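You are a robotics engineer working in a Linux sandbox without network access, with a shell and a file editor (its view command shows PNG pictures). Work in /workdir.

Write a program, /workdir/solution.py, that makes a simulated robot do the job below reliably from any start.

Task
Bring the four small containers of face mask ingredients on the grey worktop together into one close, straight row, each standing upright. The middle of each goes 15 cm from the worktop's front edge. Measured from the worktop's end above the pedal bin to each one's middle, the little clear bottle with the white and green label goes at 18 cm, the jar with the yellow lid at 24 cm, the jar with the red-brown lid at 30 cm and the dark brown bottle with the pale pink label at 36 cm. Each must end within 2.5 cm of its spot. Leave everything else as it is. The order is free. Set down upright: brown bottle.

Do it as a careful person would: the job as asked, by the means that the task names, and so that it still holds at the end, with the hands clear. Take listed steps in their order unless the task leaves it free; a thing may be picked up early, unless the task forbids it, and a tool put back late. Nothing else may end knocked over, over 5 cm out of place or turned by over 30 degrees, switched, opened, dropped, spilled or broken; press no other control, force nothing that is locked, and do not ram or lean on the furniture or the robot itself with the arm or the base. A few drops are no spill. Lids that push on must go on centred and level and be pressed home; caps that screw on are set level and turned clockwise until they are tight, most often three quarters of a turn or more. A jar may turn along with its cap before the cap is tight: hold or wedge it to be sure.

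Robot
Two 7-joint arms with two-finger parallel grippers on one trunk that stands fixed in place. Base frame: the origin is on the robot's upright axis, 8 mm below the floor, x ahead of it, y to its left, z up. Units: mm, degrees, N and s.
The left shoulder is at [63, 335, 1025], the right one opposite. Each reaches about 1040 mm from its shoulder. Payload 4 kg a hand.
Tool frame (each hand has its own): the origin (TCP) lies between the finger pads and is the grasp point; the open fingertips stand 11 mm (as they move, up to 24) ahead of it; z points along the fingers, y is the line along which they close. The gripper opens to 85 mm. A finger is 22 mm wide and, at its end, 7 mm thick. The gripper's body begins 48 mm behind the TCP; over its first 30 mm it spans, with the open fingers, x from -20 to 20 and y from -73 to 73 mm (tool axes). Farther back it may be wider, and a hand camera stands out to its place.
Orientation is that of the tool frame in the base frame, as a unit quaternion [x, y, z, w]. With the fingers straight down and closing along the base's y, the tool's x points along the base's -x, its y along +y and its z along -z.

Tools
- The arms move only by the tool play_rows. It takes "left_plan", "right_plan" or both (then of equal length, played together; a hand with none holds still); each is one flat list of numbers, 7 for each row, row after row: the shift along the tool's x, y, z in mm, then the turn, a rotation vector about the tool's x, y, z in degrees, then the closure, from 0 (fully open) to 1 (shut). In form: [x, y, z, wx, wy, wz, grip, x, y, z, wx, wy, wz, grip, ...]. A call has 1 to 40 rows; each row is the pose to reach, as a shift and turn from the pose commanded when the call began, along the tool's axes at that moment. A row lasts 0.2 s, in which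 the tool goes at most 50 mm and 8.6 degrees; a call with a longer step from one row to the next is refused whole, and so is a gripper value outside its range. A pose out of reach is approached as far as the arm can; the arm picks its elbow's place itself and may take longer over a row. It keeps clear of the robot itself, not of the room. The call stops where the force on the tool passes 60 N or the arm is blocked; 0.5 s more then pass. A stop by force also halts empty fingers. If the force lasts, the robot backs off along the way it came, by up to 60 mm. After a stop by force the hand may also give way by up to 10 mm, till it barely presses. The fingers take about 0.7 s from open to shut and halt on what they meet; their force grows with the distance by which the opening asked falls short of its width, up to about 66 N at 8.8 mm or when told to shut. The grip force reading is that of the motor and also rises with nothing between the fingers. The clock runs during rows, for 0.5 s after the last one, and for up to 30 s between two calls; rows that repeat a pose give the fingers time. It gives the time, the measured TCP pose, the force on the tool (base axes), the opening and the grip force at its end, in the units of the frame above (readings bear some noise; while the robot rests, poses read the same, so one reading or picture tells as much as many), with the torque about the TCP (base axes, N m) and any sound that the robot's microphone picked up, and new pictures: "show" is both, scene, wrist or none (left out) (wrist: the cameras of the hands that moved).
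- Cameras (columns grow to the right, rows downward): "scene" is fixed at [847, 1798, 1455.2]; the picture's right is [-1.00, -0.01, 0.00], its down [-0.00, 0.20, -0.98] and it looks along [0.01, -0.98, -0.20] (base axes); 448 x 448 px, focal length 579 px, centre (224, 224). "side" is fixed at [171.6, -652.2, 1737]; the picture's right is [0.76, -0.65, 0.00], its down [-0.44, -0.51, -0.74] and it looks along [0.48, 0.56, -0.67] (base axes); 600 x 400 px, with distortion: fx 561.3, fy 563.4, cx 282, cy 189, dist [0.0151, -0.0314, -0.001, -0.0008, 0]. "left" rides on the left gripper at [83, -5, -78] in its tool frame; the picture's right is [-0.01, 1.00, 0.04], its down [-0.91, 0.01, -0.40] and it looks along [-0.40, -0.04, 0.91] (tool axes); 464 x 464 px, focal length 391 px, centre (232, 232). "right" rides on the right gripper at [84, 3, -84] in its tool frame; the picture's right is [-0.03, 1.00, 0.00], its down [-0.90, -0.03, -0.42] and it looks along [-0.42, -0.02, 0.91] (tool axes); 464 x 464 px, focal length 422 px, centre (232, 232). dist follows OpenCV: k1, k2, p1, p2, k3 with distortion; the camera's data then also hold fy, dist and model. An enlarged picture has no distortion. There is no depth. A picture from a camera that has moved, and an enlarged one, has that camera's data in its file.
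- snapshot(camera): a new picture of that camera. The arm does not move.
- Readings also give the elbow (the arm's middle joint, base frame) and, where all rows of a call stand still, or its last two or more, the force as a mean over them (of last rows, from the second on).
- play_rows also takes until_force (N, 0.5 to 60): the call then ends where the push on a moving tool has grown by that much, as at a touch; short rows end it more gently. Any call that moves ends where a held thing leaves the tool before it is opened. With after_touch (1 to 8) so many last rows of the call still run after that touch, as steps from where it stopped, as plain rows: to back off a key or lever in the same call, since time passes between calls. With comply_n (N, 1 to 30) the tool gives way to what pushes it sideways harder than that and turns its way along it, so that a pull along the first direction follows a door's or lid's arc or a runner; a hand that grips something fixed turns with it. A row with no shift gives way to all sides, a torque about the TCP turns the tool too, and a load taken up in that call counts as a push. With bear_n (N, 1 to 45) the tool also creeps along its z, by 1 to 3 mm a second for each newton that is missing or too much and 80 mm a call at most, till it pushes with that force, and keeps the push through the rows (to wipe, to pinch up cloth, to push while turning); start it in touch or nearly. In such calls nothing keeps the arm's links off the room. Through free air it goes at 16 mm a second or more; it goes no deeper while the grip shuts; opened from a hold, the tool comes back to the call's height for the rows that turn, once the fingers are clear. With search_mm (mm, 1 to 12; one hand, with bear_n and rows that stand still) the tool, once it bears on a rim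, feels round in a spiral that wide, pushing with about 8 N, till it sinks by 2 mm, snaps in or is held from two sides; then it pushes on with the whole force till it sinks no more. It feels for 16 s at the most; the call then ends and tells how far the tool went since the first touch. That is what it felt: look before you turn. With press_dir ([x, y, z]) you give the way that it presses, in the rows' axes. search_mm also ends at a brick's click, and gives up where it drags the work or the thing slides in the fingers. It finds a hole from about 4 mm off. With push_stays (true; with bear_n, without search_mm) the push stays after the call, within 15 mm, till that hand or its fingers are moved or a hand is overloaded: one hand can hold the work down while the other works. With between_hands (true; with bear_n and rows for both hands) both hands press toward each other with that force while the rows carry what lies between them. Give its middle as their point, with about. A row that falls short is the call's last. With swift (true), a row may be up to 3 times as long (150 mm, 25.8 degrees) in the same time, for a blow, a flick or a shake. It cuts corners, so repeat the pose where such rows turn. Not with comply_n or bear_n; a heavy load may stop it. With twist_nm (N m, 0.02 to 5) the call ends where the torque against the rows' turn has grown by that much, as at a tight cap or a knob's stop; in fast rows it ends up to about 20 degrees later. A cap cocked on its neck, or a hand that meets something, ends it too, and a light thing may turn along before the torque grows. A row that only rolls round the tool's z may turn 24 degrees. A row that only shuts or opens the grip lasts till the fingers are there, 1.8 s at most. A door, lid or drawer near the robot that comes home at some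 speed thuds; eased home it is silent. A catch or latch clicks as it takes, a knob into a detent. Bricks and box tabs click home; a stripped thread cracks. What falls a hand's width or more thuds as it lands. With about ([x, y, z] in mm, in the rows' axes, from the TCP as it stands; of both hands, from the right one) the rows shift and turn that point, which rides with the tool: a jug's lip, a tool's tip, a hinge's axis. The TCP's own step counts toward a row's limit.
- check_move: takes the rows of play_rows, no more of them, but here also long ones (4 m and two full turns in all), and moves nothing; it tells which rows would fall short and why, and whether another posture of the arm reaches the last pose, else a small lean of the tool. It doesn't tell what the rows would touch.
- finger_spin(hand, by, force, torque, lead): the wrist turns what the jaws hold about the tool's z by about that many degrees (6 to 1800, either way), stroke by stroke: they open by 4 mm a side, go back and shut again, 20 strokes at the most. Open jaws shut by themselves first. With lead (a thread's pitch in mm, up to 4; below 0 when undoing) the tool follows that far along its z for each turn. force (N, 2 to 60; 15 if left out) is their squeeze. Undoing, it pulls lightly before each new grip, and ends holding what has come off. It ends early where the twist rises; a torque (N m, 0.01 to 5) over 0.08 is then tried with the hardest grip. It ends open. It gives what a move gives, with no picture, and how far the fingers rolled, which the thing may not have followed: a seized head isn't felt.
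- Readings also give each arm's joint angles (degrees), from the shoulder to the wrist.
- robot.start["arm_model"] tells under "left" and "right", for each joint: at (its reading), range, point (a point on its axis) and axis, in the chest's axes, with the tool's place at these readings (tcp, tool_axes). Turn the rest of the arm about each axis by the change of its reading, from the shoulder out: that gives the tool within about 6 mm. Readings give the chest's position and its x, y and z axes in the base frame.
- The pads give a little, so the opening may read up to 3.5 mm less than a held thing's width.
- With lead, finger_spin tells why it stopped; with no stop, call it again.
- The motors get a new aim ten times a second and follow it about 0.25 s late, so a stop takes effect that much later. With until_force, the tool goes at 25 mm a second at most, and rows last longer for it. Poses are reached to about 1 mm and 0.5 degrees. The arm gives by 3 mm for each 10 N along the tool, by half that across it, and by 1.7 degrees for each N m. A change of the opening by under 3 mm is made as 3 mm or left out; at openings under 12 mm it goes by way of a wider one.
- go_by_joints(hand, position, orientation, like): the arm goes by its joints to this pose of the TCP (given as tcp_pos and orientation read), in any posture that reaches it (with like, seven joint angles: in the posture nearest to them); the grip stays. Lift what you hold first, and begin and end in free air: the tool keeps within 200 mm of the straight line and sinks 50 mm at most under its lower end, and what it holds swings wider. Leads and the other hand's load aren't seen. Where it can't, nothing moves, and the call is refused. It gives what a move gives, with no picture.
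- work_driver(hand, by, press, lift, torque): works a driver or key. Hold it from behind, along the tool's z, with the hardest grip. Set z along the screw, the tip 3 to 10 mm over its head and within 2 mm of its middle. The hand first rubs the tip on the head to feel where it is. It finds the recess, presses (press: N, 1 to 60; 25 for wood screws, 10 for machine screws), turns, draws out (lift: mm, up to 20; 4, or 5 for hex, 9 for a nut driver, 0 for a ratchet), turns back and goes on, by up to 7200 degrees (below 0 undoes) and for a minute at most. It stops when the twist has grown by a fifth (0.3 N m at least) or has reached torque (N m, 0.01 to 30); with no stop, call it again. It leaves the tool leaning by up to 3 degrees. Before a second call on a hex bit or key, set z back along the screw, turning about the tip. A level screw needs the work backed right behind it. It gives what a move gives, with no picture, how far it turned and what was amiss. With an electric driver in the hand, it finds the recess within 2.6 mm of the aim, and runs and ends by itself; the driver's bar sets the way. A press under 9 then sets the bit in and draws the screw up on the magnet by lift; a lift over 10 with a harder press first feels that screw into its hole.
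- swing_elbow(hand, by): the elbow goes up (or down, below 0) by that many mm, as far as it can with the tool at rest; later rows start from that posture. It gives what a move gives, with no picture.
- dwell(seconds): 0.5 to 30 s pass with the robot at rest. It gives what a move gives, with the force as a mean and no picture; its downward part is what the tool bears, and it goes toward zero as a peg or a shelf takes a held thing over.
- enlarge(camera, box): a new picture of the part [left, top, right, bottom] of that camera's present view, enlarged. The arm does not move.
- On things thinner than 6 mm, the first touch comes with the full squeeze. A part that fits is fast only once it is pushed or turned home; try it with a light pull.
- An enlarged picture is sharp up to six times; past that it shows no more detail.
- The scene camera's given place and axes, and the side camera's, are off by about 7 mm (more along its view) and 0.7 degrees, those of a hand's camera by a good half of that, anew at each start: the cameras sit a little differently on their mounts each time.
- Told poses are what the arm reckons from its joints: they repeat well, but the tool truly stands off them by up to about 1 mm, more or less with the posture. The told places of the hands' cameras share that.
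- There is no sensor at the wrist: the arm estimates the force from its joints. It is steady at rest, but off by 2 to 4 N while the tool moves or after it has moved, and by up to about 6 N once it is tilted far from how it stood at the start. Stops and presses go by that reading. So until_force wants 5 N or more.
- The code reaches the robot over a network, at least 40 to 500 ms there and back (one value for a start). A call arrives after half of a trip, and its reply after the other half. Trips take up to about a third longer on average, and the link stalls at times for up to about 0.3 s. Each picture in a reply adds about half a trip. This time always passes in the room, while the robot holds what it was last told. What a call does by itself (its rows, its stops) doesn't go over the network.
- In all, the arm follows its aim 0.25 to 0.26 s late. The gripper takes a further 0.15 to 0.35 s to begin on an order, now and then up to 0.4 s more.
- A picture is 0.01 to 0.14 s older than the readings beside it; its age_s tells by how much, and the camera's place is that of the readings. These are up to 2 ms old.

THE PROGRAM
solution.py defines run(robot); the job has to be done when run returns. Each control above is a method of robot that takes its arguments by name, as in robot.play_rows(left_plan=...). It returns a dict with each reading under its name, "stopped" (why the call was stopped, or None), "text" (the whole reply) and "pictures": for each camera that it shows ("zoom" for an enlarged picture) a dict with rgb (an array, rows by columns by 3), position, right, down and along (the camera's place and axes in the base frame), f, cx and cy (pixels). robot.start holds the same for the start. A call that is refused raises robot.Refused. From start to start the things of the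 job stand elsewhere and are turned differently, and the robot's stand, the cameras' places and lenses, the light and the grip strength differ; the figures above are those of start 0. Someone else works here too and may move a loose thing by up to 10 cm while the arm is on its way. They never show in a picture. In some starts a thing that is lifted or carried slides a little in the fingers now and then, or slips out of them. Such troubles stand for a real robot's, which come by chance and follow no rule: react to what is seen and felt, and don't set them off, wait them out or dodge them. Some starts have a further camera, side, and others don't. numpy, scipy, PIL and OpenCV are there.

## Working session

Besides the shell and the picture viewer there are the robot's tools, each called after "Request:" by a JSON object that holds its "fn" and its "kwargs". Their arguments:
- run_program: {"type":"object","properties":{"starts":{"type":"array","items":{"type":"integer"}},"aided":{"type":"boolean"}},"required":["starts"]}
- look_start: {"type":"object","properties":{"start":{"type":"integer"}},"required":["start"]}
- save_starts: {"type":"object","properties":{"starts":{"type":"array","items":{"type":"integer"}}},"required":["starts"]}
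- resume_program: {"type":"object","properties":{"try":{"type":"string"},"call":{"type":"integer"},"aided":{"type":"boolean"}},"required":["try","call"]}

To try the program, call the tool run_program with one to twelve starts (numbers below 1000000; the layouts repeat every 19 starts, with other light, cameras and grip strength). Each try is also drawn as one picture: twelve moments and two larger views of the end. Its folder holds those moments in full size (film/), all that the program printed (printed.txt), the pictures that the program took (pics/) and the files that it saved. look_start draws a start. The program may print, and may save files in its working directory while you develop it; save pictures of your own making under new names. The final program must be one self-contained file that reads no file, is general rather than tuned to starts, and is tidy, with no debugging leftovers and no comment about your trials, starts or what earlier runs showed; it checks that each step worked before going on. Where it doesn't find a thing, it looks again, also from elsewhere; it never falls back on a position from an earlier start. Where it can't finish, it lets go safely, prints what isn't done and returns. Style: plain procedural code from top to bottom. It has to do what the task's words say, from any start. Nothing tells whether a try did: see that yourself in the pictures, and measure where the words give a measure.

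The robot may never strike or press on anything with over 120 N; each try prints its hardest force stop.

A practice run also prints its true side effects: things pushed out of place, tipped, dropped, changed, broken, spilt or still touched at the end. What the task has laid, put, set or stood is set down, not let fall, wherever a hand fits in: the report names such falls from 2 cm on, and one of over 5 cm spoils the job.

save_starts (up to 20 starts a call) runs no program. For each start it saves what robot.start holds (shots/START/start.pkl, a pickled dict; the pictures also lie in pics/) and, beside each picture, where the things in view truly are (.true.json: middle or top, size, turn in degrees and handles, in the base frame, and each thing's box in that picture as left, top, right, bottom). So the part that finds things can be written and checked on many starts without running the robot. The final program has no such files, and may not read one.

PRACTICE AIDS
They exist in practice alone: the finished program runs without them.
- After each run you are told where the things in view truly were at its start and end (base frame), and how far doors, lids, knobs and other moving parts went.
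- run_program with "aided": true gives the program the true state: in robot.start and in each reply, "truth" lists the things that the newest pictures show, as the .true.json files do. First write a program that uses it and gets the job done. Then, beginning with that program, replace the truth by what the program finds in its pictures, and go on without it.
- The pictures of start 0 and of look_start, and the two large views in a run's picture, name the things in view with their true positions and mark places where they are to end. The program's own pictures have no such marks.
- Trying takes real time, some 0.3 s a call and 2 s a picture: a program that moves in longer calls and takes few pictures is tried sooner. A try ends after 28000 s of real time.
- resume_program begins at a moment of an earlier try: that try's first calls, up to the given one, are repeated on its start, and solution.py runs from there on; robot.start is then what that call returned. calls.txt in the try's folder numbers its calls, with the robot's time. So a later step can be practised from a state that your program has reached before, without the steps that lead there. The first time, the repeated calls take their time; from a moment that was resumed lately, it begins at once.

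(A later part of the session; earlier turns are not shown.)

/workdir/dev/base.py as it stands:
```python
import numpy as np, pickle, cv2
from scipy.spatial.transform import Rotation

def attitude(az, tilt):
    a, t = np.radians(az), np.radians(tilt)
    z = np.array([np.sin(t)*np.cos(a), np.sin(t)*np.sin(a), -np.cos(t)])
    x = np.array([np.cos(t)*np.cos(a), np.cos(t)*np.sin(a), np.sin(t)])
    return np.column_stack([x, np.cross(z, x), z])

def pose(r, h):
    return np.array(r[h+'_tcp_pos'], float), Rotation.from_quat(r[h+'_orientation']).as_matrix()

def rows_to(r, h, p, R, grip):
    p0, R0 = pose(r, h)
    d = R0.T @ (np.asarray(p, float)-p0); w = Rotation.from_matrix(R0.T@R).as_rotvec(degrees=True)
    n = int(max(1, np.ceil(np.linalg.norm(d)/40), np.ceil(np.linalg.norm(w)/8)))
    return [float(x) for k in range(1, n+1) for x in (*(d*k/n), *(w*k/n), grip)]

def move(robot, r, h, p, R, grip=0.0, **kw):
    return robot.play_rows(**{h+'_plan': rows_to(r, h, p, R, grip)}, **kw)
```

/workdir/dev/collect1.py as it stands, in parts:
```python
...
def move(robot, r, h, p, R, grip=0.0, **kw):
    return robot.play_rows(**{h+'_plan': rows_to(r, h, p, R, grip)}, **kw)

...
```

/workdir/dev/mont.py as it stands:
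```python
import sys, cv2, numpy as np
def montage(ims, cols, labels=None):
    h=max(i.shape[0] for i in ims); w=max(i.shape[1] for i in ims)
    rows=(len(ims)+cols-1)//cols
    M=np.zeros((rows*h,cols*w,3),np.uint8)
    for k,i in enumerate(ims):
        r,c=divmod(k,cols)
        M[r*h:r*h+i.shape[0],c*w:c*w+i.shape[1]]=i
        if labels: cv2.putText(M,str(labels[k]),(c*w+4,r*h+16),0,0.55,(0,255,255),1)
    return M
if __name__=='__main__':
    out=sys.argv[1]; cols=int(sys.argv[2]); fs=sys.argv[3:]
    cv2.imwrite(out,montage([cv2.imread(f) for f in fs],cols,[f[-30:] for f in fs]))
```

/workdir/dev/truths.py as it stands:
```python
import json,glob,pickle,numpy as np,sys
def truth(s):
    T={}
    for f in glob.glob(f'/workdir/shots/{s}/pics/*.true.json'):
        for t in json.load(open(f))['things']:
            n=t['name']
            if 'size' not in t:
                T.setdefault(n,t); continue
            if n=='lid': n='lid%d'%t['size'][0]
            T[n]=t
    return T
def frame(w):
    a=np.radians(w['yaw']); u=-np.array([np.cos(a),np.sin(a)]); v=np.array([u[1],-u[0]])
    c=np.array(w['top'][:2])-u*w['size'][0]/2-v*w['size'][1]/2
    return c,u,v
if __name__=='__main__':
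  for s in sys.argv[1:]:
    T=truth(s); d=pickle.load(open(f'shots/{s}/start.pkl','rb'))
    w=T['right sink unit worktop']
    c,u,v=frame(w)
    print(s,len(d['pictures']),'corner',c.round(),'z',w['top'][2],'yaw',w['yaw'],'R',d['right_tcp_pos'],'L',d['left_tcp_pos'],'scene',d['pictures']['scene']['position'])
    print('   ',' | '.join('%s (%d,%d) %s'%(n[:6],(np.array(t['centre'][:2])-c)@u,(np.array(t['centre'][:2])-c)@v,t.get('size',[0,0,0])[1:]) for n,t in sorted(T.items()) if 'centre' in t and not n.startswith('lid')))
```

Request:
{"fn": "save_starts", "kwargs": {"starts": [1003,2021,3456,7777,12345,23456,45678,77001,123456,234567,500001,987654]}}

```text
shots/1003: start.pkl, pics/000_scene.true.json, pics/000_right.true.json, pics/000_left.true.json, pics/000_side.true.json
shots/2021: start.pkl, pics/000_scene.true.json, pics/000_right.true.json, pics/000_left.true.json, pics/000_side.true.json
shots/3456: start.pkl, pics/000_scene.true.json, pics/000_right.true.json, pics/000_left.true.json, pics/000_side.true.json
shots/7777: start.pkl, pics/000_scene.true.json, pics/000_right.true.json, pics/000_left.true.json, pics/000_side.true.json
shots/12345: start.pkl, pics/000_scene.true.json, pics/000_right.true.json, pics/000_left.true.json, pics/000_side.true.json
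shots/23456: start.pkl, pics/000_scene.true.json, pics/000_right.true.json, pics/000_left.true.json, pics/000_side.true.json
shots/45678: start.pkl, pics/000_scene.true.json, pics/000_right.true.json, pics/000_left.true.json, pics/000_side.true.json
shots/77001: start.pkl, pics/000_scene.true.json, pics/000_right.true.json, pics/000_left.true.json, pics/000_side.true.json
shots/123456: start.pkl, pics/000_scene.true.json, pics/000_right.true.json, pics/000_left.true.json, pics/000_side.true.json
shots/234567: start.pkl, pics/000_scene.true.json, pics/000_right.true.json, pics/000_left.true.json, pics/000_side.true.json
shots/500001: start.pkl, pics/000_scene.true.json, pics/000_right.true.json, pics/000_left.true.json, pics/000_side.true.json
shots/987654: start.pkl, pics/000_scene.true.json, pics/000_right.true.json, pics/000_left.true.json, pics/000_side.true.json
```

```bash
cd /workdir; S="1003 2021 3456 7777 12345 23456 45678 77001 123456 234567 500001 987654"; python3 dev/truths.py $S | cut -c1-175 | sed 's/ R \[.*//'; python3 dev/mont.py dev/o.png 4 $(for i in $S; do echo shots/$i/pics/000_side.png; done); python3 -c "
import cv2; i=cv2.imread('dev/o.png'); cv2.imwrite('dev/o.png',cv2.resize(i,None,fx=.7,fy=.7,interpolation=cv2.INTER_AREA))"
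```

```text
1003 4 corner [398. -53.] z 911.0 yaw -131.0
    oil dr (109,62) [32.0, 80.0] | rose w (76,232) [43.0, 103.0] | spice  (442,95) [43.0, 100.0] | turmer (509,49) [42.0, 73.0]
2021 4 corner [ 419. -161.] z 909.0 yaw -135.0
    oil dr (68,86) [32.0, 80.0] | rose w (67,163) [43.0, 103.0] | spice  (325,145) [43.0, 100.0] | turmer (468,79) [42.0, 73.0]
3456 4 corner [429. -82.] z 916.0 yaw -135.0
    oil dr (64,91) [32.0, 80.0] | rose w (24,166) [43.0, 103.0] | spice  (328,135) [43.0, 100.0] | turmer (465,79) [42.0, 73.0]
7777 4 corner [ 550. -333.] z 908.0 yaw -91.0
    oil dr (66,17) [32.0, 80.0] | rose w (130,132) [43.0, 103.0] | spice  (523,191) [43.0, 100.0] | turmer (465,7) [42.0, 73.0] | yellow (603,90) [0, 0]
12345 4 corner [ 419. -191.] z 906.0 yaw -138.0
    oil dr (66,15) [32.0, 80.0] | rose w (21,152) [43.0, 103.0] | spice  (431,118) [43.0, 100.0] | turmer (466,6) [42.0, 73.0]
23456 4 corner [ 524. -246.] z 907.0 yaw -90.0
    oil dr (26,60) [32.0, 80.0] | rose w (98,118) [43.0, 103.0] | spice  (300,176) [43.0, 100.0] | turmer (426,50) [42.0, 73.0] | yellow (693,140) [0, 0]
45678 4 corner [ 394. -136.] z 902.0 yaw -135.0
    oil dr (66,104) [32.0, 80.0] | rose w (43,173) [43.0, 103.0] | spice  (458,189) [43.0, 100.0] | turmer (466,95) [42.0, 73.0]
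77001 4 corner [ 586. -273.] z 902.0 yaw -84.0
    oil dr (89,60) [32.0, 80.0] | rose w (84,142) [43.0, 103.0] | spice  (457,131) [43.0, 100.0] | turmer (489,49) [42.0, 73.0]
123456 4 corner [ 586. -273.] z 902.0 yaw -84.0
    oil dr (89,60) [32.0, 80.0] | rose w (84,142) [43.0, 103.0] | spice  (457,131) [43.0, 100.0] | turmer (489,49) [42.0, 73.0] | yellow (582,118) [0, 0]
234567 4 corner [ 468. -122.] z 904.0 yaw -132.0
    oil dr (64,116) [32.0, 80.0] | rose w (70,197) [43.0, 103.0] | spice  (411,185) [43.0, 100.0] | turmer (463,102) [42.0, 73.0]
500001 4 corner [ 617. -306.] z 917.0 yaw -84.0
    oil dr (115,61) [32.0, 80.0] | rose w (36,186) [43.0, 103.0] | spice  (502,183) [43.0, 100.0] | turmer (515,48) [42.0, 73.0] | yellow (632,168) [0, 0]
987654 4 corner [398. -53.] z 911.0 yaw -131.0
    oil dr (109,62) [32.0, 80.0] | rose w (76,232) [43.0, 103.0] | spice  (442,95) [43.0, 100.0] | turmer (509,49) [42.0, 73.0]
```

View /workdir/dev/o.png

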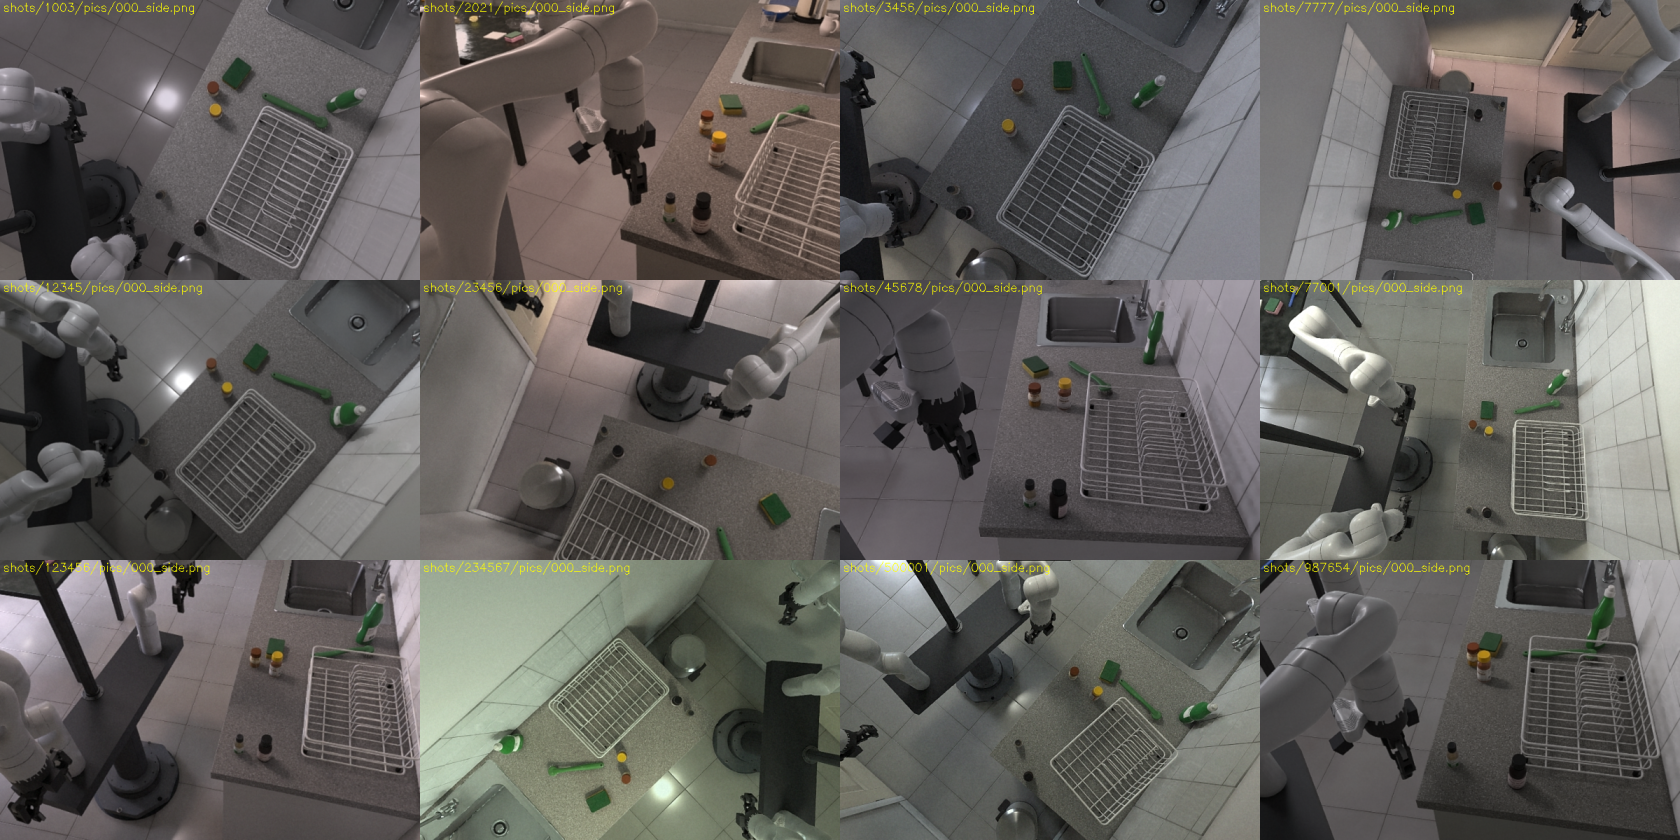

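```bash
cd /workdir; cat > src/a_head.py <<'E'
"""Set the four face mask containers in a row on the worktop.

The hand cameras survey the worktop. Its speckle gives its height, the true seat of the cameras, its edges
and the free space above it. The containers are then moved one at a time, with a fresh look before each move.

Worktop frame (mm): origin at the top's corner, x from the front edge to the wall, y from the end to the sink, z up.
"""
import itertools

import cv2
import numpy as np
from scipy import ndimage
from scipy.optimize import least_squares
from scipy.spatial.transform import Rotation

HANDS = ("right", "left")
UP = np.array([0.0, 0.0, 1.0])
E
cat > src/b_views.py <<'E'


# ---------------------------------------------------------------- cameras

def project(view, points):
    seen = (points - view["eye"]) @ view["axes"]
    return view["centre"] + view["f"] * seen[..., :2] / np.maximum(seen[..., 2:], 1.0)


def on_level(view, pixels, height):
    """Where the rays through these pixels meet a level plane."""
    rays = np.c_[(pixels - view["centre"]) / view["f"], np.ones(len(pixels))] @ view["axes"].T
    return view["eye"][:2] + rays[:, :2] * ((height - view["eye"][2]) / rays[:, 2])[:, None]


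def sample(image, pixels):
    """The image's values at an array of (column, row) places; zero outside it."""
    flat = pixels.reshape(-1, 2).astype(np.float32)
    count = len(flat)
    padded = np.concatenate([flat, np.zeros((-count % 256, 2), np.float32)]).reshape(-1, 256, 2)
    values = cv2.remap(image, padded, None, cv2.INTER_LINEAR)
    return values.reshape(-1, *image.shape[2:])[:count].reshape(*pixels.shape[:-1], *image.shape[2:])


def blur(image, sigma):
    return cv2.GaussianBlur(image.astype(np.float32), (0, 0), sigma)


def disc(radius):
    return cv2.getStructuringElement(cv2.MORPH_ELLIPSE, (2 * radius + 1, 2 * radius + 1))


def make_view(hand, picture, tcp, tool, opening):
    """A hand camera's picture with its told place, the part not hidden by the fingers, and its feature points."""
    axes = Rotation.from_matrix(np.column_stack([picture["right"], picture["down"], picture["along"]])).as_matrix()
    eye = np.array(picture["position"], float)
    view = {"hand": hand, "rgb": picture["rgb"], "f": picture["f"], "tool": tool, "told": (eye, axes),
            "centre": np.array([picture["cx"], picture["cy"]]) - 0.5, "eye": eye, "axes": axes}
    shown = np.zeros(picture["rgb"].shape[:2], np.uint8)
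    shown[2:-2, 2:-2] = 1
    for side in (-1, 1):
        corners = [(sign * x, side * (opening / 2 + y), z) for sign in (-1, 1)
                   for x, ys, z in ((18, (-7, 20), 29 - opening / 6), (27, (-7, 40), -30)) for y in ys]
        outline = project(view, tcp + np.array(corners) @ tool.T)
        cv2.fillConvexPoly(shown, cv2.convexHull(outline.astype(np.int32)), 0)
    grey = cv2.cvtColor(picture["rgb"], cv2.COLOR_RGB2GRAY)
    keys, view["marks"] = cv2.SIFT_create(2000, contrastThreshold=0.01).detectAndCompute(grey, shown)
    view["keys"] = np.array([key.pt for key in keys]).reshape(-1, 2) - 0.25
    view["shown"] = shown.astype(np.float32)
    view["grey"] = np.log(grey.astype(np.float32) + 8.0)
    return view


def seat_view(view, mount, origin, axes):
    """Put the camera where it truly sits on the hand, in the frame with this origin and these axes."""
    eye, told_axes = view["told"]
    turn = Rotation.from_rotvec(view["tool"] @ mount[3:], degrees=True).as_matrix()
    view["eye"] = (eye + view["tool"] @ mount[:3] - origin) @ axes
    view["axes"] = axes.T @ turn @ told_axes


def matched_pixels(first, second):
    if min(len(first["keys"]), len(second["keys"])) < 2:
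        return np.zeros((0, 2)), np.zeros((0, 2))
    found = cv2.BFMatcher().knnMatch(first["marks"], second["marks"], k=2)
    pairs = np.array([(a.queryIdx, a.trainIdx) for a, b in found if a.distance < 0.8 * b.distance], int).reshape(-1, 2)
    return first["keys"][pairs[:, 0]], second["keys"][pairs[:, 1]]


def calibrate(state, views):
    """Fit the worktop's height and the cameras' seats so that its speckle falls together in all views."""
    for view in views:
        seat_view(view, state["mount"][view["hand"]], np.zeros(3), np.eye(3))
    pairs = [(a, b, *matched_pixels(a, b)) for a, b in itertools.combinations(views, 2)]
    heights = []
    for a, b, in_a, in_b in pairs:
        gap = on_level(a, in_a, 0.0) - on_level(b, in_b, 0.0)
        rate = on_level(a, in_a, 1.0) - on_level(b, in_b, 1.0) - gap
        heights.extend(-(gap * rate).sum(1) / ((rate * rate).sum(1) + 1e-9))
    counts, levels = np.histogram(heights, np.arange(600, 1100, 6))
    if counts.max() < 20:
        return False
    height = levels[counts.argmax()] + 3.0
    links = []
    for a, b, in_a, in_b in pairs:
        gap = on_level(a, in_a, height) - on_level(b, in_b, height)
        near = np.linalg.norm(gap, axis=1) < 22
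        if near.sum() >= 12:
            kept = np.flatnonzero(np.linalg.norm(gap - np.median(gap[near], axis=0), axis=1) < 4)
            kept = kept[::max(1, len(kept) // 40)]
            links.append((a, b, in_a[kept], in_b[kept]))

    def misfit(guess):
        mounts = dict(zip(HANDS, guess[1:].reshape(2, 6)))
        for view in views:
            seat_view(view, mounts[view["hand"]], np.zeros(3), np.eye(3))
        gaps = [(on_level(a, in_a, guess[0]) - on_level(b, in_b, guess[0])).ravel() for a, b, in_a, in_b in links]
        return np.concatenate(gaps + [guess[1:] * np.tile([0.7, 0.7, 0.7, 6, 6, 6], 2)])

    best = least_squares(misfit, np.r_[height, np.zeros(12)], loss="soft_l1").x
    state["origin"][2] = best[0]
    state["mount"] = dict(zip(HANDS, best[1:].reshape(2, 6)))
    return bool(links)


# ---------------------------------------------------------------- the worktop

def speckle(view, cells):
    """The view's fine texture laid on the worktop's plane, with even contrast, and where it has any."""
    pixels = project(view, cells).astype(np.float32)
    shown = cv2.remap(view["shown"], pixels, None, cv2.INTER_LINEAR) > 0.99
    grey = blur(view["grey"], max(0.3, 0.4 * view["f"] / view["eye"][2]))
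    flat = cv2.remap(grey, pixels, None, cv2.INTER_LINEAR, borderMode=cv2.BORDER_REPLICATE)
    fine = blur(flat, 0.7) - blur(flat, 2.0)
    return fine / np.sqrt(blur(fine * fine, 2.0) + 2e-5) * shown, shown


def likeness(first, second, sigma=3.0):
    return blur(first * second, sigma) / np.sqrt(blur(first * first, sigma) * blur(second * second, sigma) + 1e-3)


def settle_view(view, texture, pattern):
    """Shift the camera by the small error of the arm's reckoning, so that its texture lies on the pattern."""
    match = cv2.matchTemplate(pattern, texture[4:-4, 4:-4], cv2.TM_CCORR)
    row, column = np.array(np.unravel_index(match[1:-1, 1:-1].argmax(), (7, 7))) + 1
    if match[row, column] > 3 * np.median(np.abs(match)) > 0:
        for axis, place, (low, top, high) in ((0, column, match[row, column - 1:column + 2]),
                                              (1, row, match[row - 1:row + 2, column])):
            view["eye"][axis] += place - 4 + np.clip(0.5 * (high - low) / max(2 * top - high - low, 1e-6), -1, 1)


def bare_part(texture, shown, pattern):
    bare = ((likeness(texture, pattern) > 0.45) & shown).astype(np.uint8)
    return cv2.morphologyEx(cv2.morphologyEx(bare, cv2.MORPH_CLOSE, disc(1)), cv2.MORPH_OPEN, disc(4))


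def chart_worktop(state, views, low, high):
    """Merge the views into one pattern of the speckle, in cells of 1 mm, and mark where each sees it bare."""
    x, y = np.meshgrid(np.arange(low[0], high[0]), np.arange(low[1], high[1]))
    state["low"], state["cells"] = np.array(low, float), np.dstack([x, y, 0 * x]).astype(np.float32)
    for view in views:
        seat_view(view, state["mount"][view["hand"]], state["origin"], state["axes"])
    textures = [speckle(view, state["cells"])[0] for view in views]
    total = sum(textures)
    for view, texture in zip(views, textures):
        settle_view(view, texture, total - texture)
    laid = [speckle(view, state["cells"]) for view in views]
    shares = [texture for texture, _ in laid]
    for _ in range(2):
        total = sum(shares)
        shares = [texture * np.clip(likeness(texture, total - share), 0, 1) ** 2
                  for (texture, _), share in zip(laid, shares)]
    state["pattern"] = sum(shares)
    for view, (texture, shown), share in zip(views, laid, shares):
        view["bare"], view["covers"] = bare_part(texture, shown, state["pattern"] - share), shown


def find_corner(state, views):
    """Move the frame to the corner where the bare top's end and front edge meet. Tells whether both were seen."""
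    bare = np.any([view["bare"] for view in views], axis=0).astype(np.uint8)
    labels, count = ndimage.label(cv2.morphologyEx(bare, cv2.MORPH_OPEN, disc(8)))
    if not count:
        return False
    top = labels == 1 + np.bincount(labels.ravel())[1:].argmax()
    beyond = blur((np.sum([view["covers"] for view in views], axis=0) >= 2) & (bare == 0), 3)
    rim = np.argwhere(top & ~ndimage.binary_erosion(top))[:, ::-1]
    inner = np.argwhere(top)[::25, ::-1]
    best = (0, None, None, None)
    for angle in np.radians(np.arange(-80, 80, 0.25)):
        axes = np.array([[np.cos(angle), -np.sin(angle)], [np.sin(angle), np.cos(angle)]])
        edges = []
        for inward in axes.T:
            depth = rim @ inward - np.quantile(inner @ inward, 0.003)
            free = sample(beyond, rim - 15 * inward) > 0.8
            counts, bins = np.histogram(depth[free], np.arange(-12, 13))
            edges.append(rim[free & (np.abs(depth - bins[np.convolve(counts, np.ones(3), "same").argmax()] - 0.5) < 2)])
        support = len(edges[0]) * len(edges[1])
        if support > best[0]:
            best = (support, angle, *edges)
    support, angle, front, end = best
    if not support or len(front) < 100 or len(end) < 40:
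        return False

    def misfit(guess):
        cos, sin = np.cos(guess[0]), np.sin(guess[0])
        return np.r_[(front - guess[1:]) @ (cos, sin), (end - guess[1:]) @ (-sin, cos)]

    fit = least_squares(misfit, np.r_[angle, end[0]]).x
    state["origin"] = state["origin"] + state["axes"] @ np.r_[state["low"] + fit[1:], 0.0]
    state["axes"] = state["axes"] @ Rotation.from_rotvec(fit[0] * UP).as_matrix()
    return True
E
cat > dev/off.py <<'E'
import sys,glob,pickle,time; sys.path.insert(0,'/workdir/dev')
from mont import montage
exec(''.join(open(f).read() for f in sorted(glob.glob('/workdir/src/*.py'))))
np.set_printoptions(suppress=True,precision=1,linewidth=200)
def load(path):
    return [dict(make_view(o['hand'],o['pic'],*o['pose'],o['opening']),tag=o['tag'],truth=o.get('truth')) for o in pickle.load(open(path,'rb')) if o['tag']!='start']
def true_frame(truth):
    w=[t for t in truth if t['name']=='right sink unit worktop'][0]; a=np.radians(w['yaw']); u=-np.array([np.cos(a),np.sin(a),0]); v=np.array([u[1],-u[0],0])
    return np.array(w['top'])-u*411-v*309, np.column_stack([v,u,[0,0,1]])
def prep(s,verbose=False):
    V=load(f'/workdir/runs/003_start{s}/views.pkl'); o,A=true_frame(V[0]['truth'])
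    st=dict(origin=np.zeros(3),axes=np.eye(3),mount={h:np.zeros(6) for h in HANDS})
    def err(): return (st['origin']+st['axes']@[150,270,0]-o)@A-[150,270,0], round(np.degrees(np.arcsin((A.T@st['axes'])[1,0])),2)
    C=[v for v in V if v['tag']=='coarse']; F=[v for v in V if v['tag']!='hover']; t=time.time()
    calibrate(st,C); chart_worktop(st,C,(250,-600),(1100,450)); ok=find_corner(st,C); e1=err()
    calibrate(st,F); chart_worktop(st,F,(-60,-60),(420,720)); ok2=find_corner(st,F); e2=err()
    chart_worktop(st,F,(-60,-60),(420,720))
    if verbose: print(s,ok,*e1,ok2,*e2,time.time()-t)
    return st,V
E
cat > dev/p2.py <<'E'
exec(open('/workdir/dev/off.py').read())
for s in (0,4,6,9,15,16):
    st,V=prep(s,True); pickle.dump((st,V),open(f'/workdir/dev/st{s}.pkl','wb'))
    if s==15:
        ims=[]
        for v in V[:12]:
            im=sample(v['rgb'],project(v,st['cells']))[...,::-1].copy(); im[...,1]=np.where(v['bare'],np.minimum(255,im[...,1].astype(int)+40),im[...,1]); ims.append(cv2.resize(im,None,fx=.65,fy=.65,interpolation=cv2.INTER_AREA))
        cv2.imwrite('/workdir/dev/o.png',montage(ims,6))
E
python3 dev/p2.py
```

```text
0 True [-8.9 -7.8  7.6] -0.01 True [-7.4 -9.7 -0.2] -0.14 3.6867258548736572
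4 True [-5.2  2.1  8.1] -0.2 True [-8.7 -4.5  2.5] -0.46 3.60111403465271
6 True [-2.5 -9.3  0.5] 0.33 True [ -8.6 -10.5   3.2] -0.13 3.688488721847534
9 True [-6.9 -9.9 -3.6] 0.1 True [ -8.8 -11.9   1.1] -0.35 3.6273157596588135
15 False [-538.2 -189.5   -5.6] 41.0 False [-538.2 -189.5   -0.2] 41.0 3.2247774600982666Traceback (most recent call last):
  File "/workdir/dev/p2.py", line 7, in <module>
    im=sample(v['rgb'],project(v,st['cells']))[...,::-1].copy(); im[...,1]=np.where(v['bare'],np.minimum(255,im[...,1].astype(int)+40),im[...,1]); ims.append(cv2.resize(im,None,fx=.65,fy=.65,interpolation=cv2.INTER_AREA))
                                                                                    ~^^^^^^^^
KeyError: 'bare'
```

View /workdir/dev/o.png

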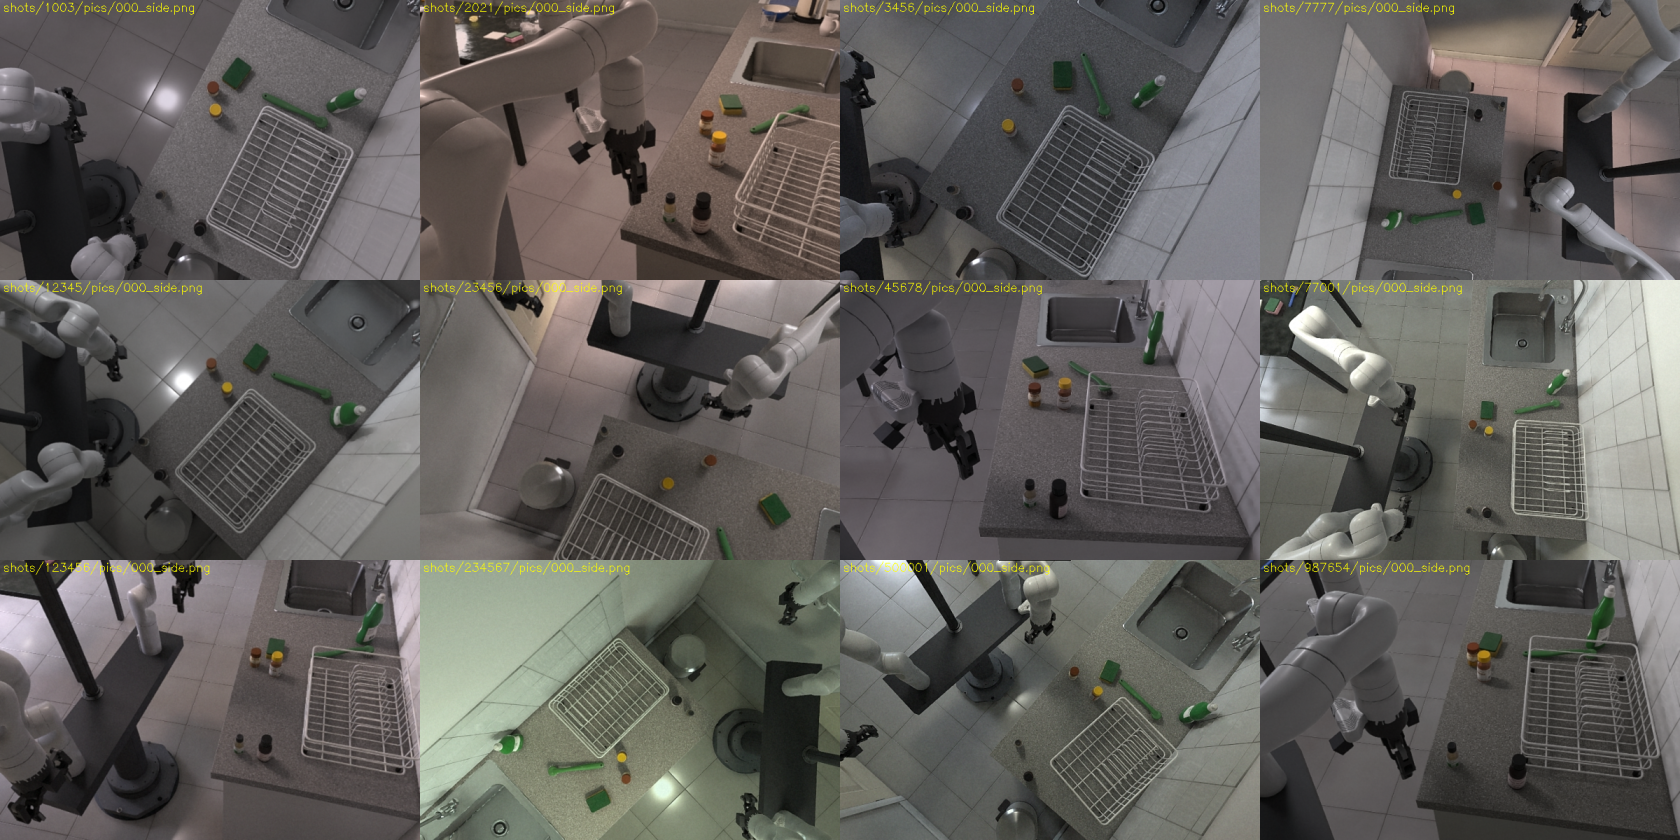

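```bash
cd /workdir; cat > dev/p3.py <<'E'
exec(open('/workdir/dev/off.py').read())
ims=[]
def show(st,v,f):
    im=sample(v['rgb'],project(v,st['cells']))[...,::-1].copy(); im[...,1]=np.where(v['bare'],np.minimum(255,im[...,1].astype(int)+40),im[...,1]); return cv2.resize(im,None,fx=f,fy=f,interpolation=cv2.INTER_AREA)
V=load('/workdir/runs/003_start15/views.pkl')[:3]
st=dict(origin=np.zeros(3),axes=np.eye(3),mount={h:np.zeros(6) for h in HANDS})
calibrate(st,V); chart_worktop(st,V,(300,-450),(850,350))
ims=[show(st,v,.65) for v in V]
st,V=pickle.load(open('/workdir/dev/st9.pkl','rb'))
ims+=[show(st,V[i],.65) for i in (3,4,5,6,7,9,11)]
cv2.imwrite('/workdir/dev/o.png',montage(ims,5))
E
python3 dev/p3.py
```

```text
Traceback (most recent call last):
  File "/workdir/dev/p3.py", line 10, in <module>
    ims+=[show(st,V[i],.65) for i in (3,4,5,6,7,9,11)]
          ~~~~^^^^^^^^^^^^^
  File "/workdir/dev/p3.py", line 4, in show
    im=sample(v['rgb'],project(v,st['cells']))[...,::-1].copy(); im[...,1]=np.where(v['bare'],np.minimum(255,im[...,1].astype(int)+40),im[...,1]); return cv2.resize(im,None,fx=f,fy=f,interpolation=cv2.INTER_AREA)
                                                                                    ~^^^^^^^^
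KeyError: 'bare'
```

View /workdir/dev/o.png

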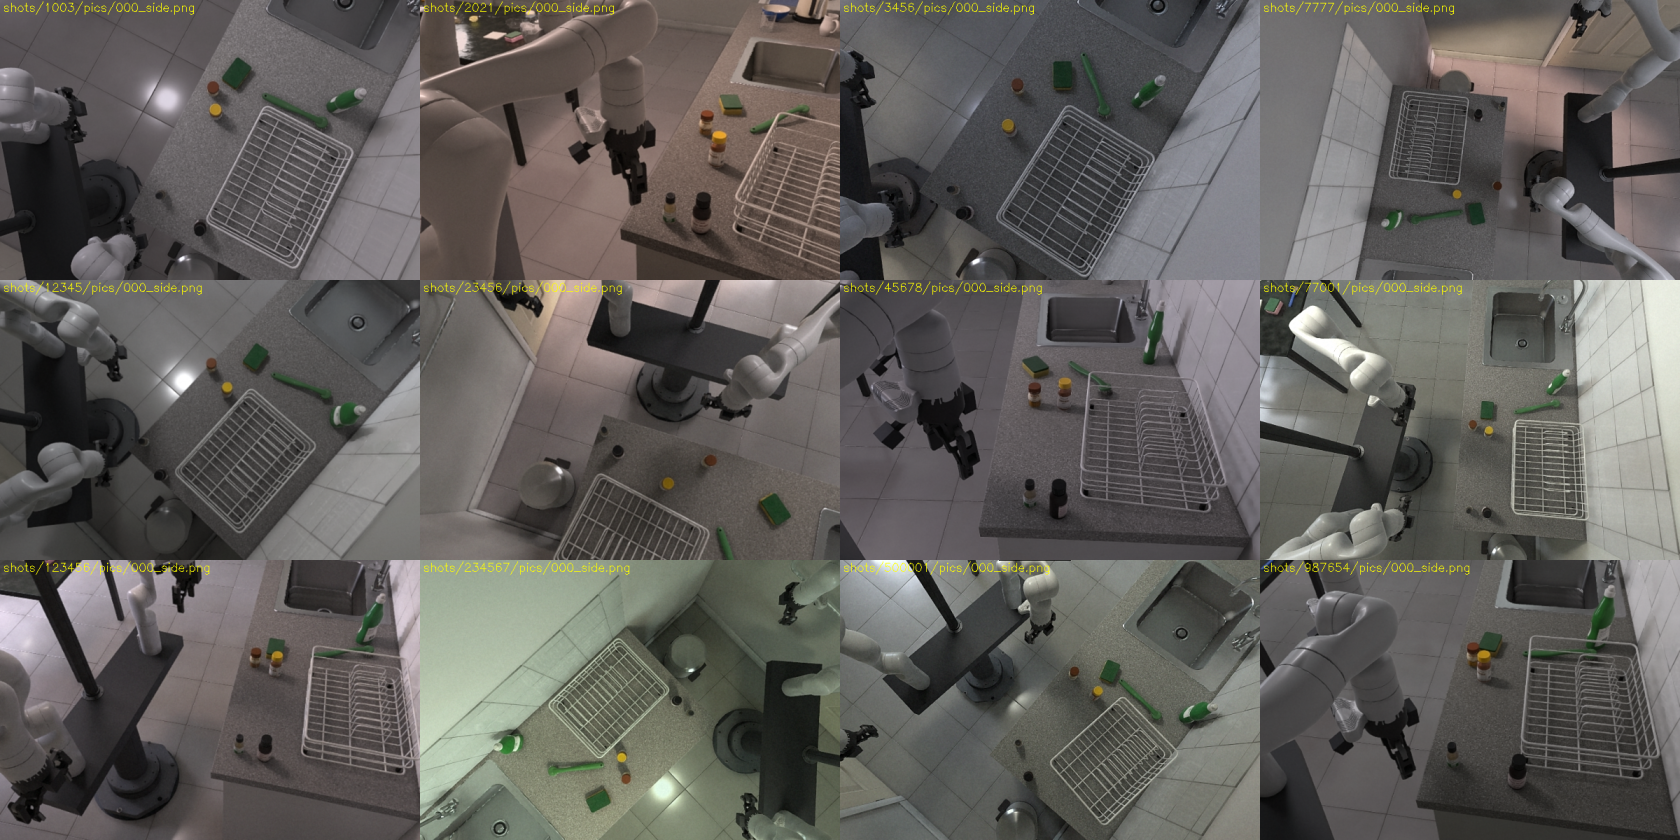

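```bash
cd /workdir; rm dev/o.png; sed -i 's/(3,4,5,6,7,9,11)/(3,4,5,6,7,10,13)/' dev/p3.py; python3 dev/p3.py
```

```text
(no output)
```

View /workdir/dev/o.png

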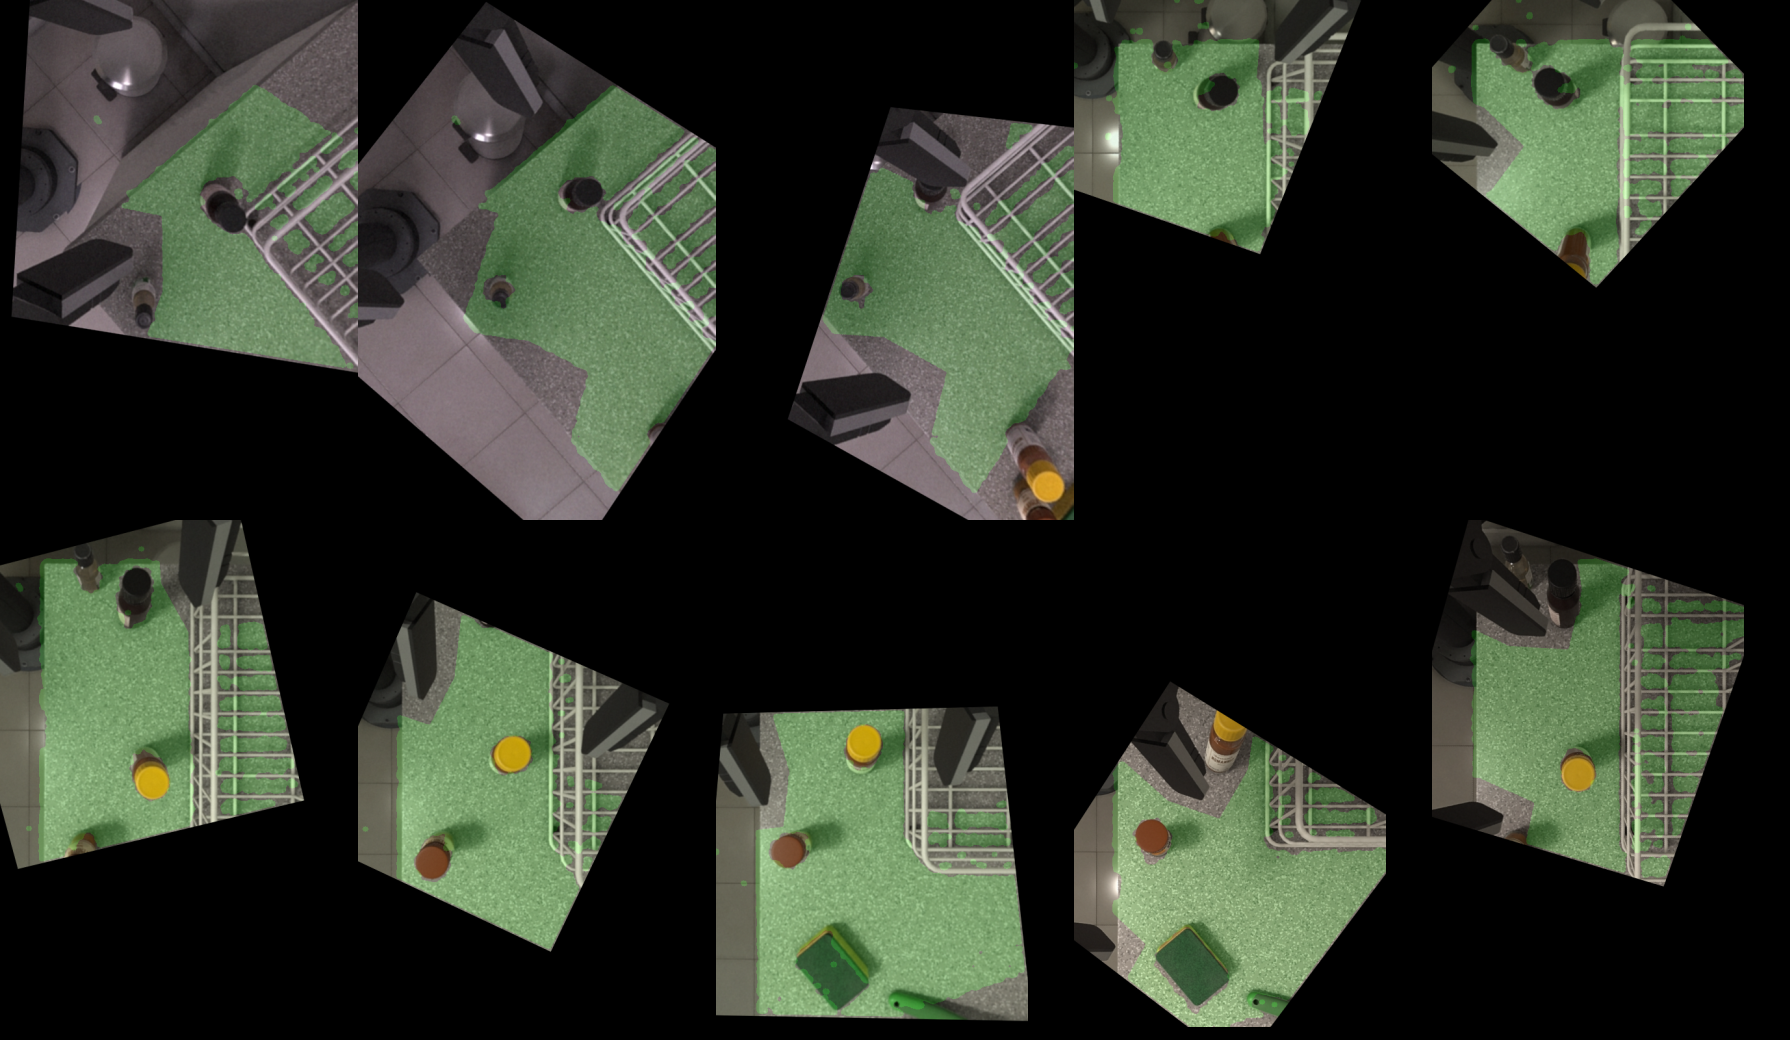

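```bash
cd /workdir; cat dev/base.py > solution.py; cat >> solution.py <<'E'

def run(robot):
    r = robot.start; cam = r['pictures']['scene']; ims = []
    for t in r['truth']:
        if 'jar' not in t['name'] and 'bottle' not in t['name']: continue
        p = np.array(t['centre']); e = p-cam['position']; u = cam['cx']+cam['f']*(e@cam['right'])/(e@cam['along']); v = cam['cy']+cam['f']*(e@cam['down'])/(e@cam['along'])
        c = robot.enlarge(camera='scene', box=[int(u-38), int(v-38), int(u+38), int(v+38)])['pictures']['zoom']
        A, B = np.meshgrid(np.arange(-180, 180)/4, np.arange(300, -300, -1)/4)
        ax = np.cross(e, [0, 0, 1]); ax /= np.linalg.norm(ax)
        P = p+A[..., None]*ax+B[..., None]*np.array([0, 0, 1])-c['position']
        z = P@c['along']; im = cv2.remap(c['rgb'][..., ::-1], (c['cx']+c['f']*(P@c['right'])/z).astype('f'), (c['cy']+c['f']*(P@c['down'])/z).astype('f'), cv2.INTER_CUBIC)
        im = (255*(im/255)**0.7).astype('u1'); o = im.copy(); o[::40] = (0, 255, 0); o[:, ::40] = (0, 255, 0)
        ims.append(cv2.addWeighted(im, .75, o, .25, 0)); print(t['name'], np.degrees(np.arcsin(e[2]/np.linalg.norm(e))))
    cv2.imwrite('prof.png', np.hstack(ims))
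E
```

```text
(no output)
```

Request:
{"fn": "run_program", "kwargs": {"starts": [18], "aided": true}}

```text
start 18: the program ran to its end; ended at 1 s after 4 calls; force stops 0; side effects: none; picture: runs/005_start18/film.png
truly, at the start (base frame, mm): oil dropper bottle middle [572.0, -77.0, 960.0], turned -42.0 degrees; right sink unit worktop top [953.0, -8.0, 920.0], turned -132.0 degrees; spice jar middle [810.0, 128.0, 970.0], turned -144.0 degrees; turmeric jar middle [831.0, 227.0, 956.0], turned -42.0 degrees; rose water bottle middle [597.0, -167.0, 971.0], turned 97.0 degrees; lid middle [597.0, -167.0, 1016.0], turned 97.0 degrees; lid middle [572.0, -77.0, 994.0], turned -42.0 degrees
truly, at the end (base frame, mm): oil dropper bottle middle [572.0, -77.0, 960.0], turned -42.0 degrees; right sink unit worktop top [953.0, -8.0, 920.0], turned -132.0 degrees; spice jar middle [810.0, 128.0, 970.0], turned -144.0 degrees; turmeric jar middle [831.0, 227.0, 956.0], turned -42.0 degrees; rose water bottle middle [597.0, -167.0, 971.0], turned 97.0 degrees; lid middle [597.0, -167.0, 1016.0], turned 97.0 degrees; lid middle [572.0, -77.0, 994.0], turned -42.0 degrees
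oil dropper bottle -15.028524221920755
spice jar -15.077775017930893
turmeric jar -16.343035870114264
rose water bottle -13.717065238181393
```

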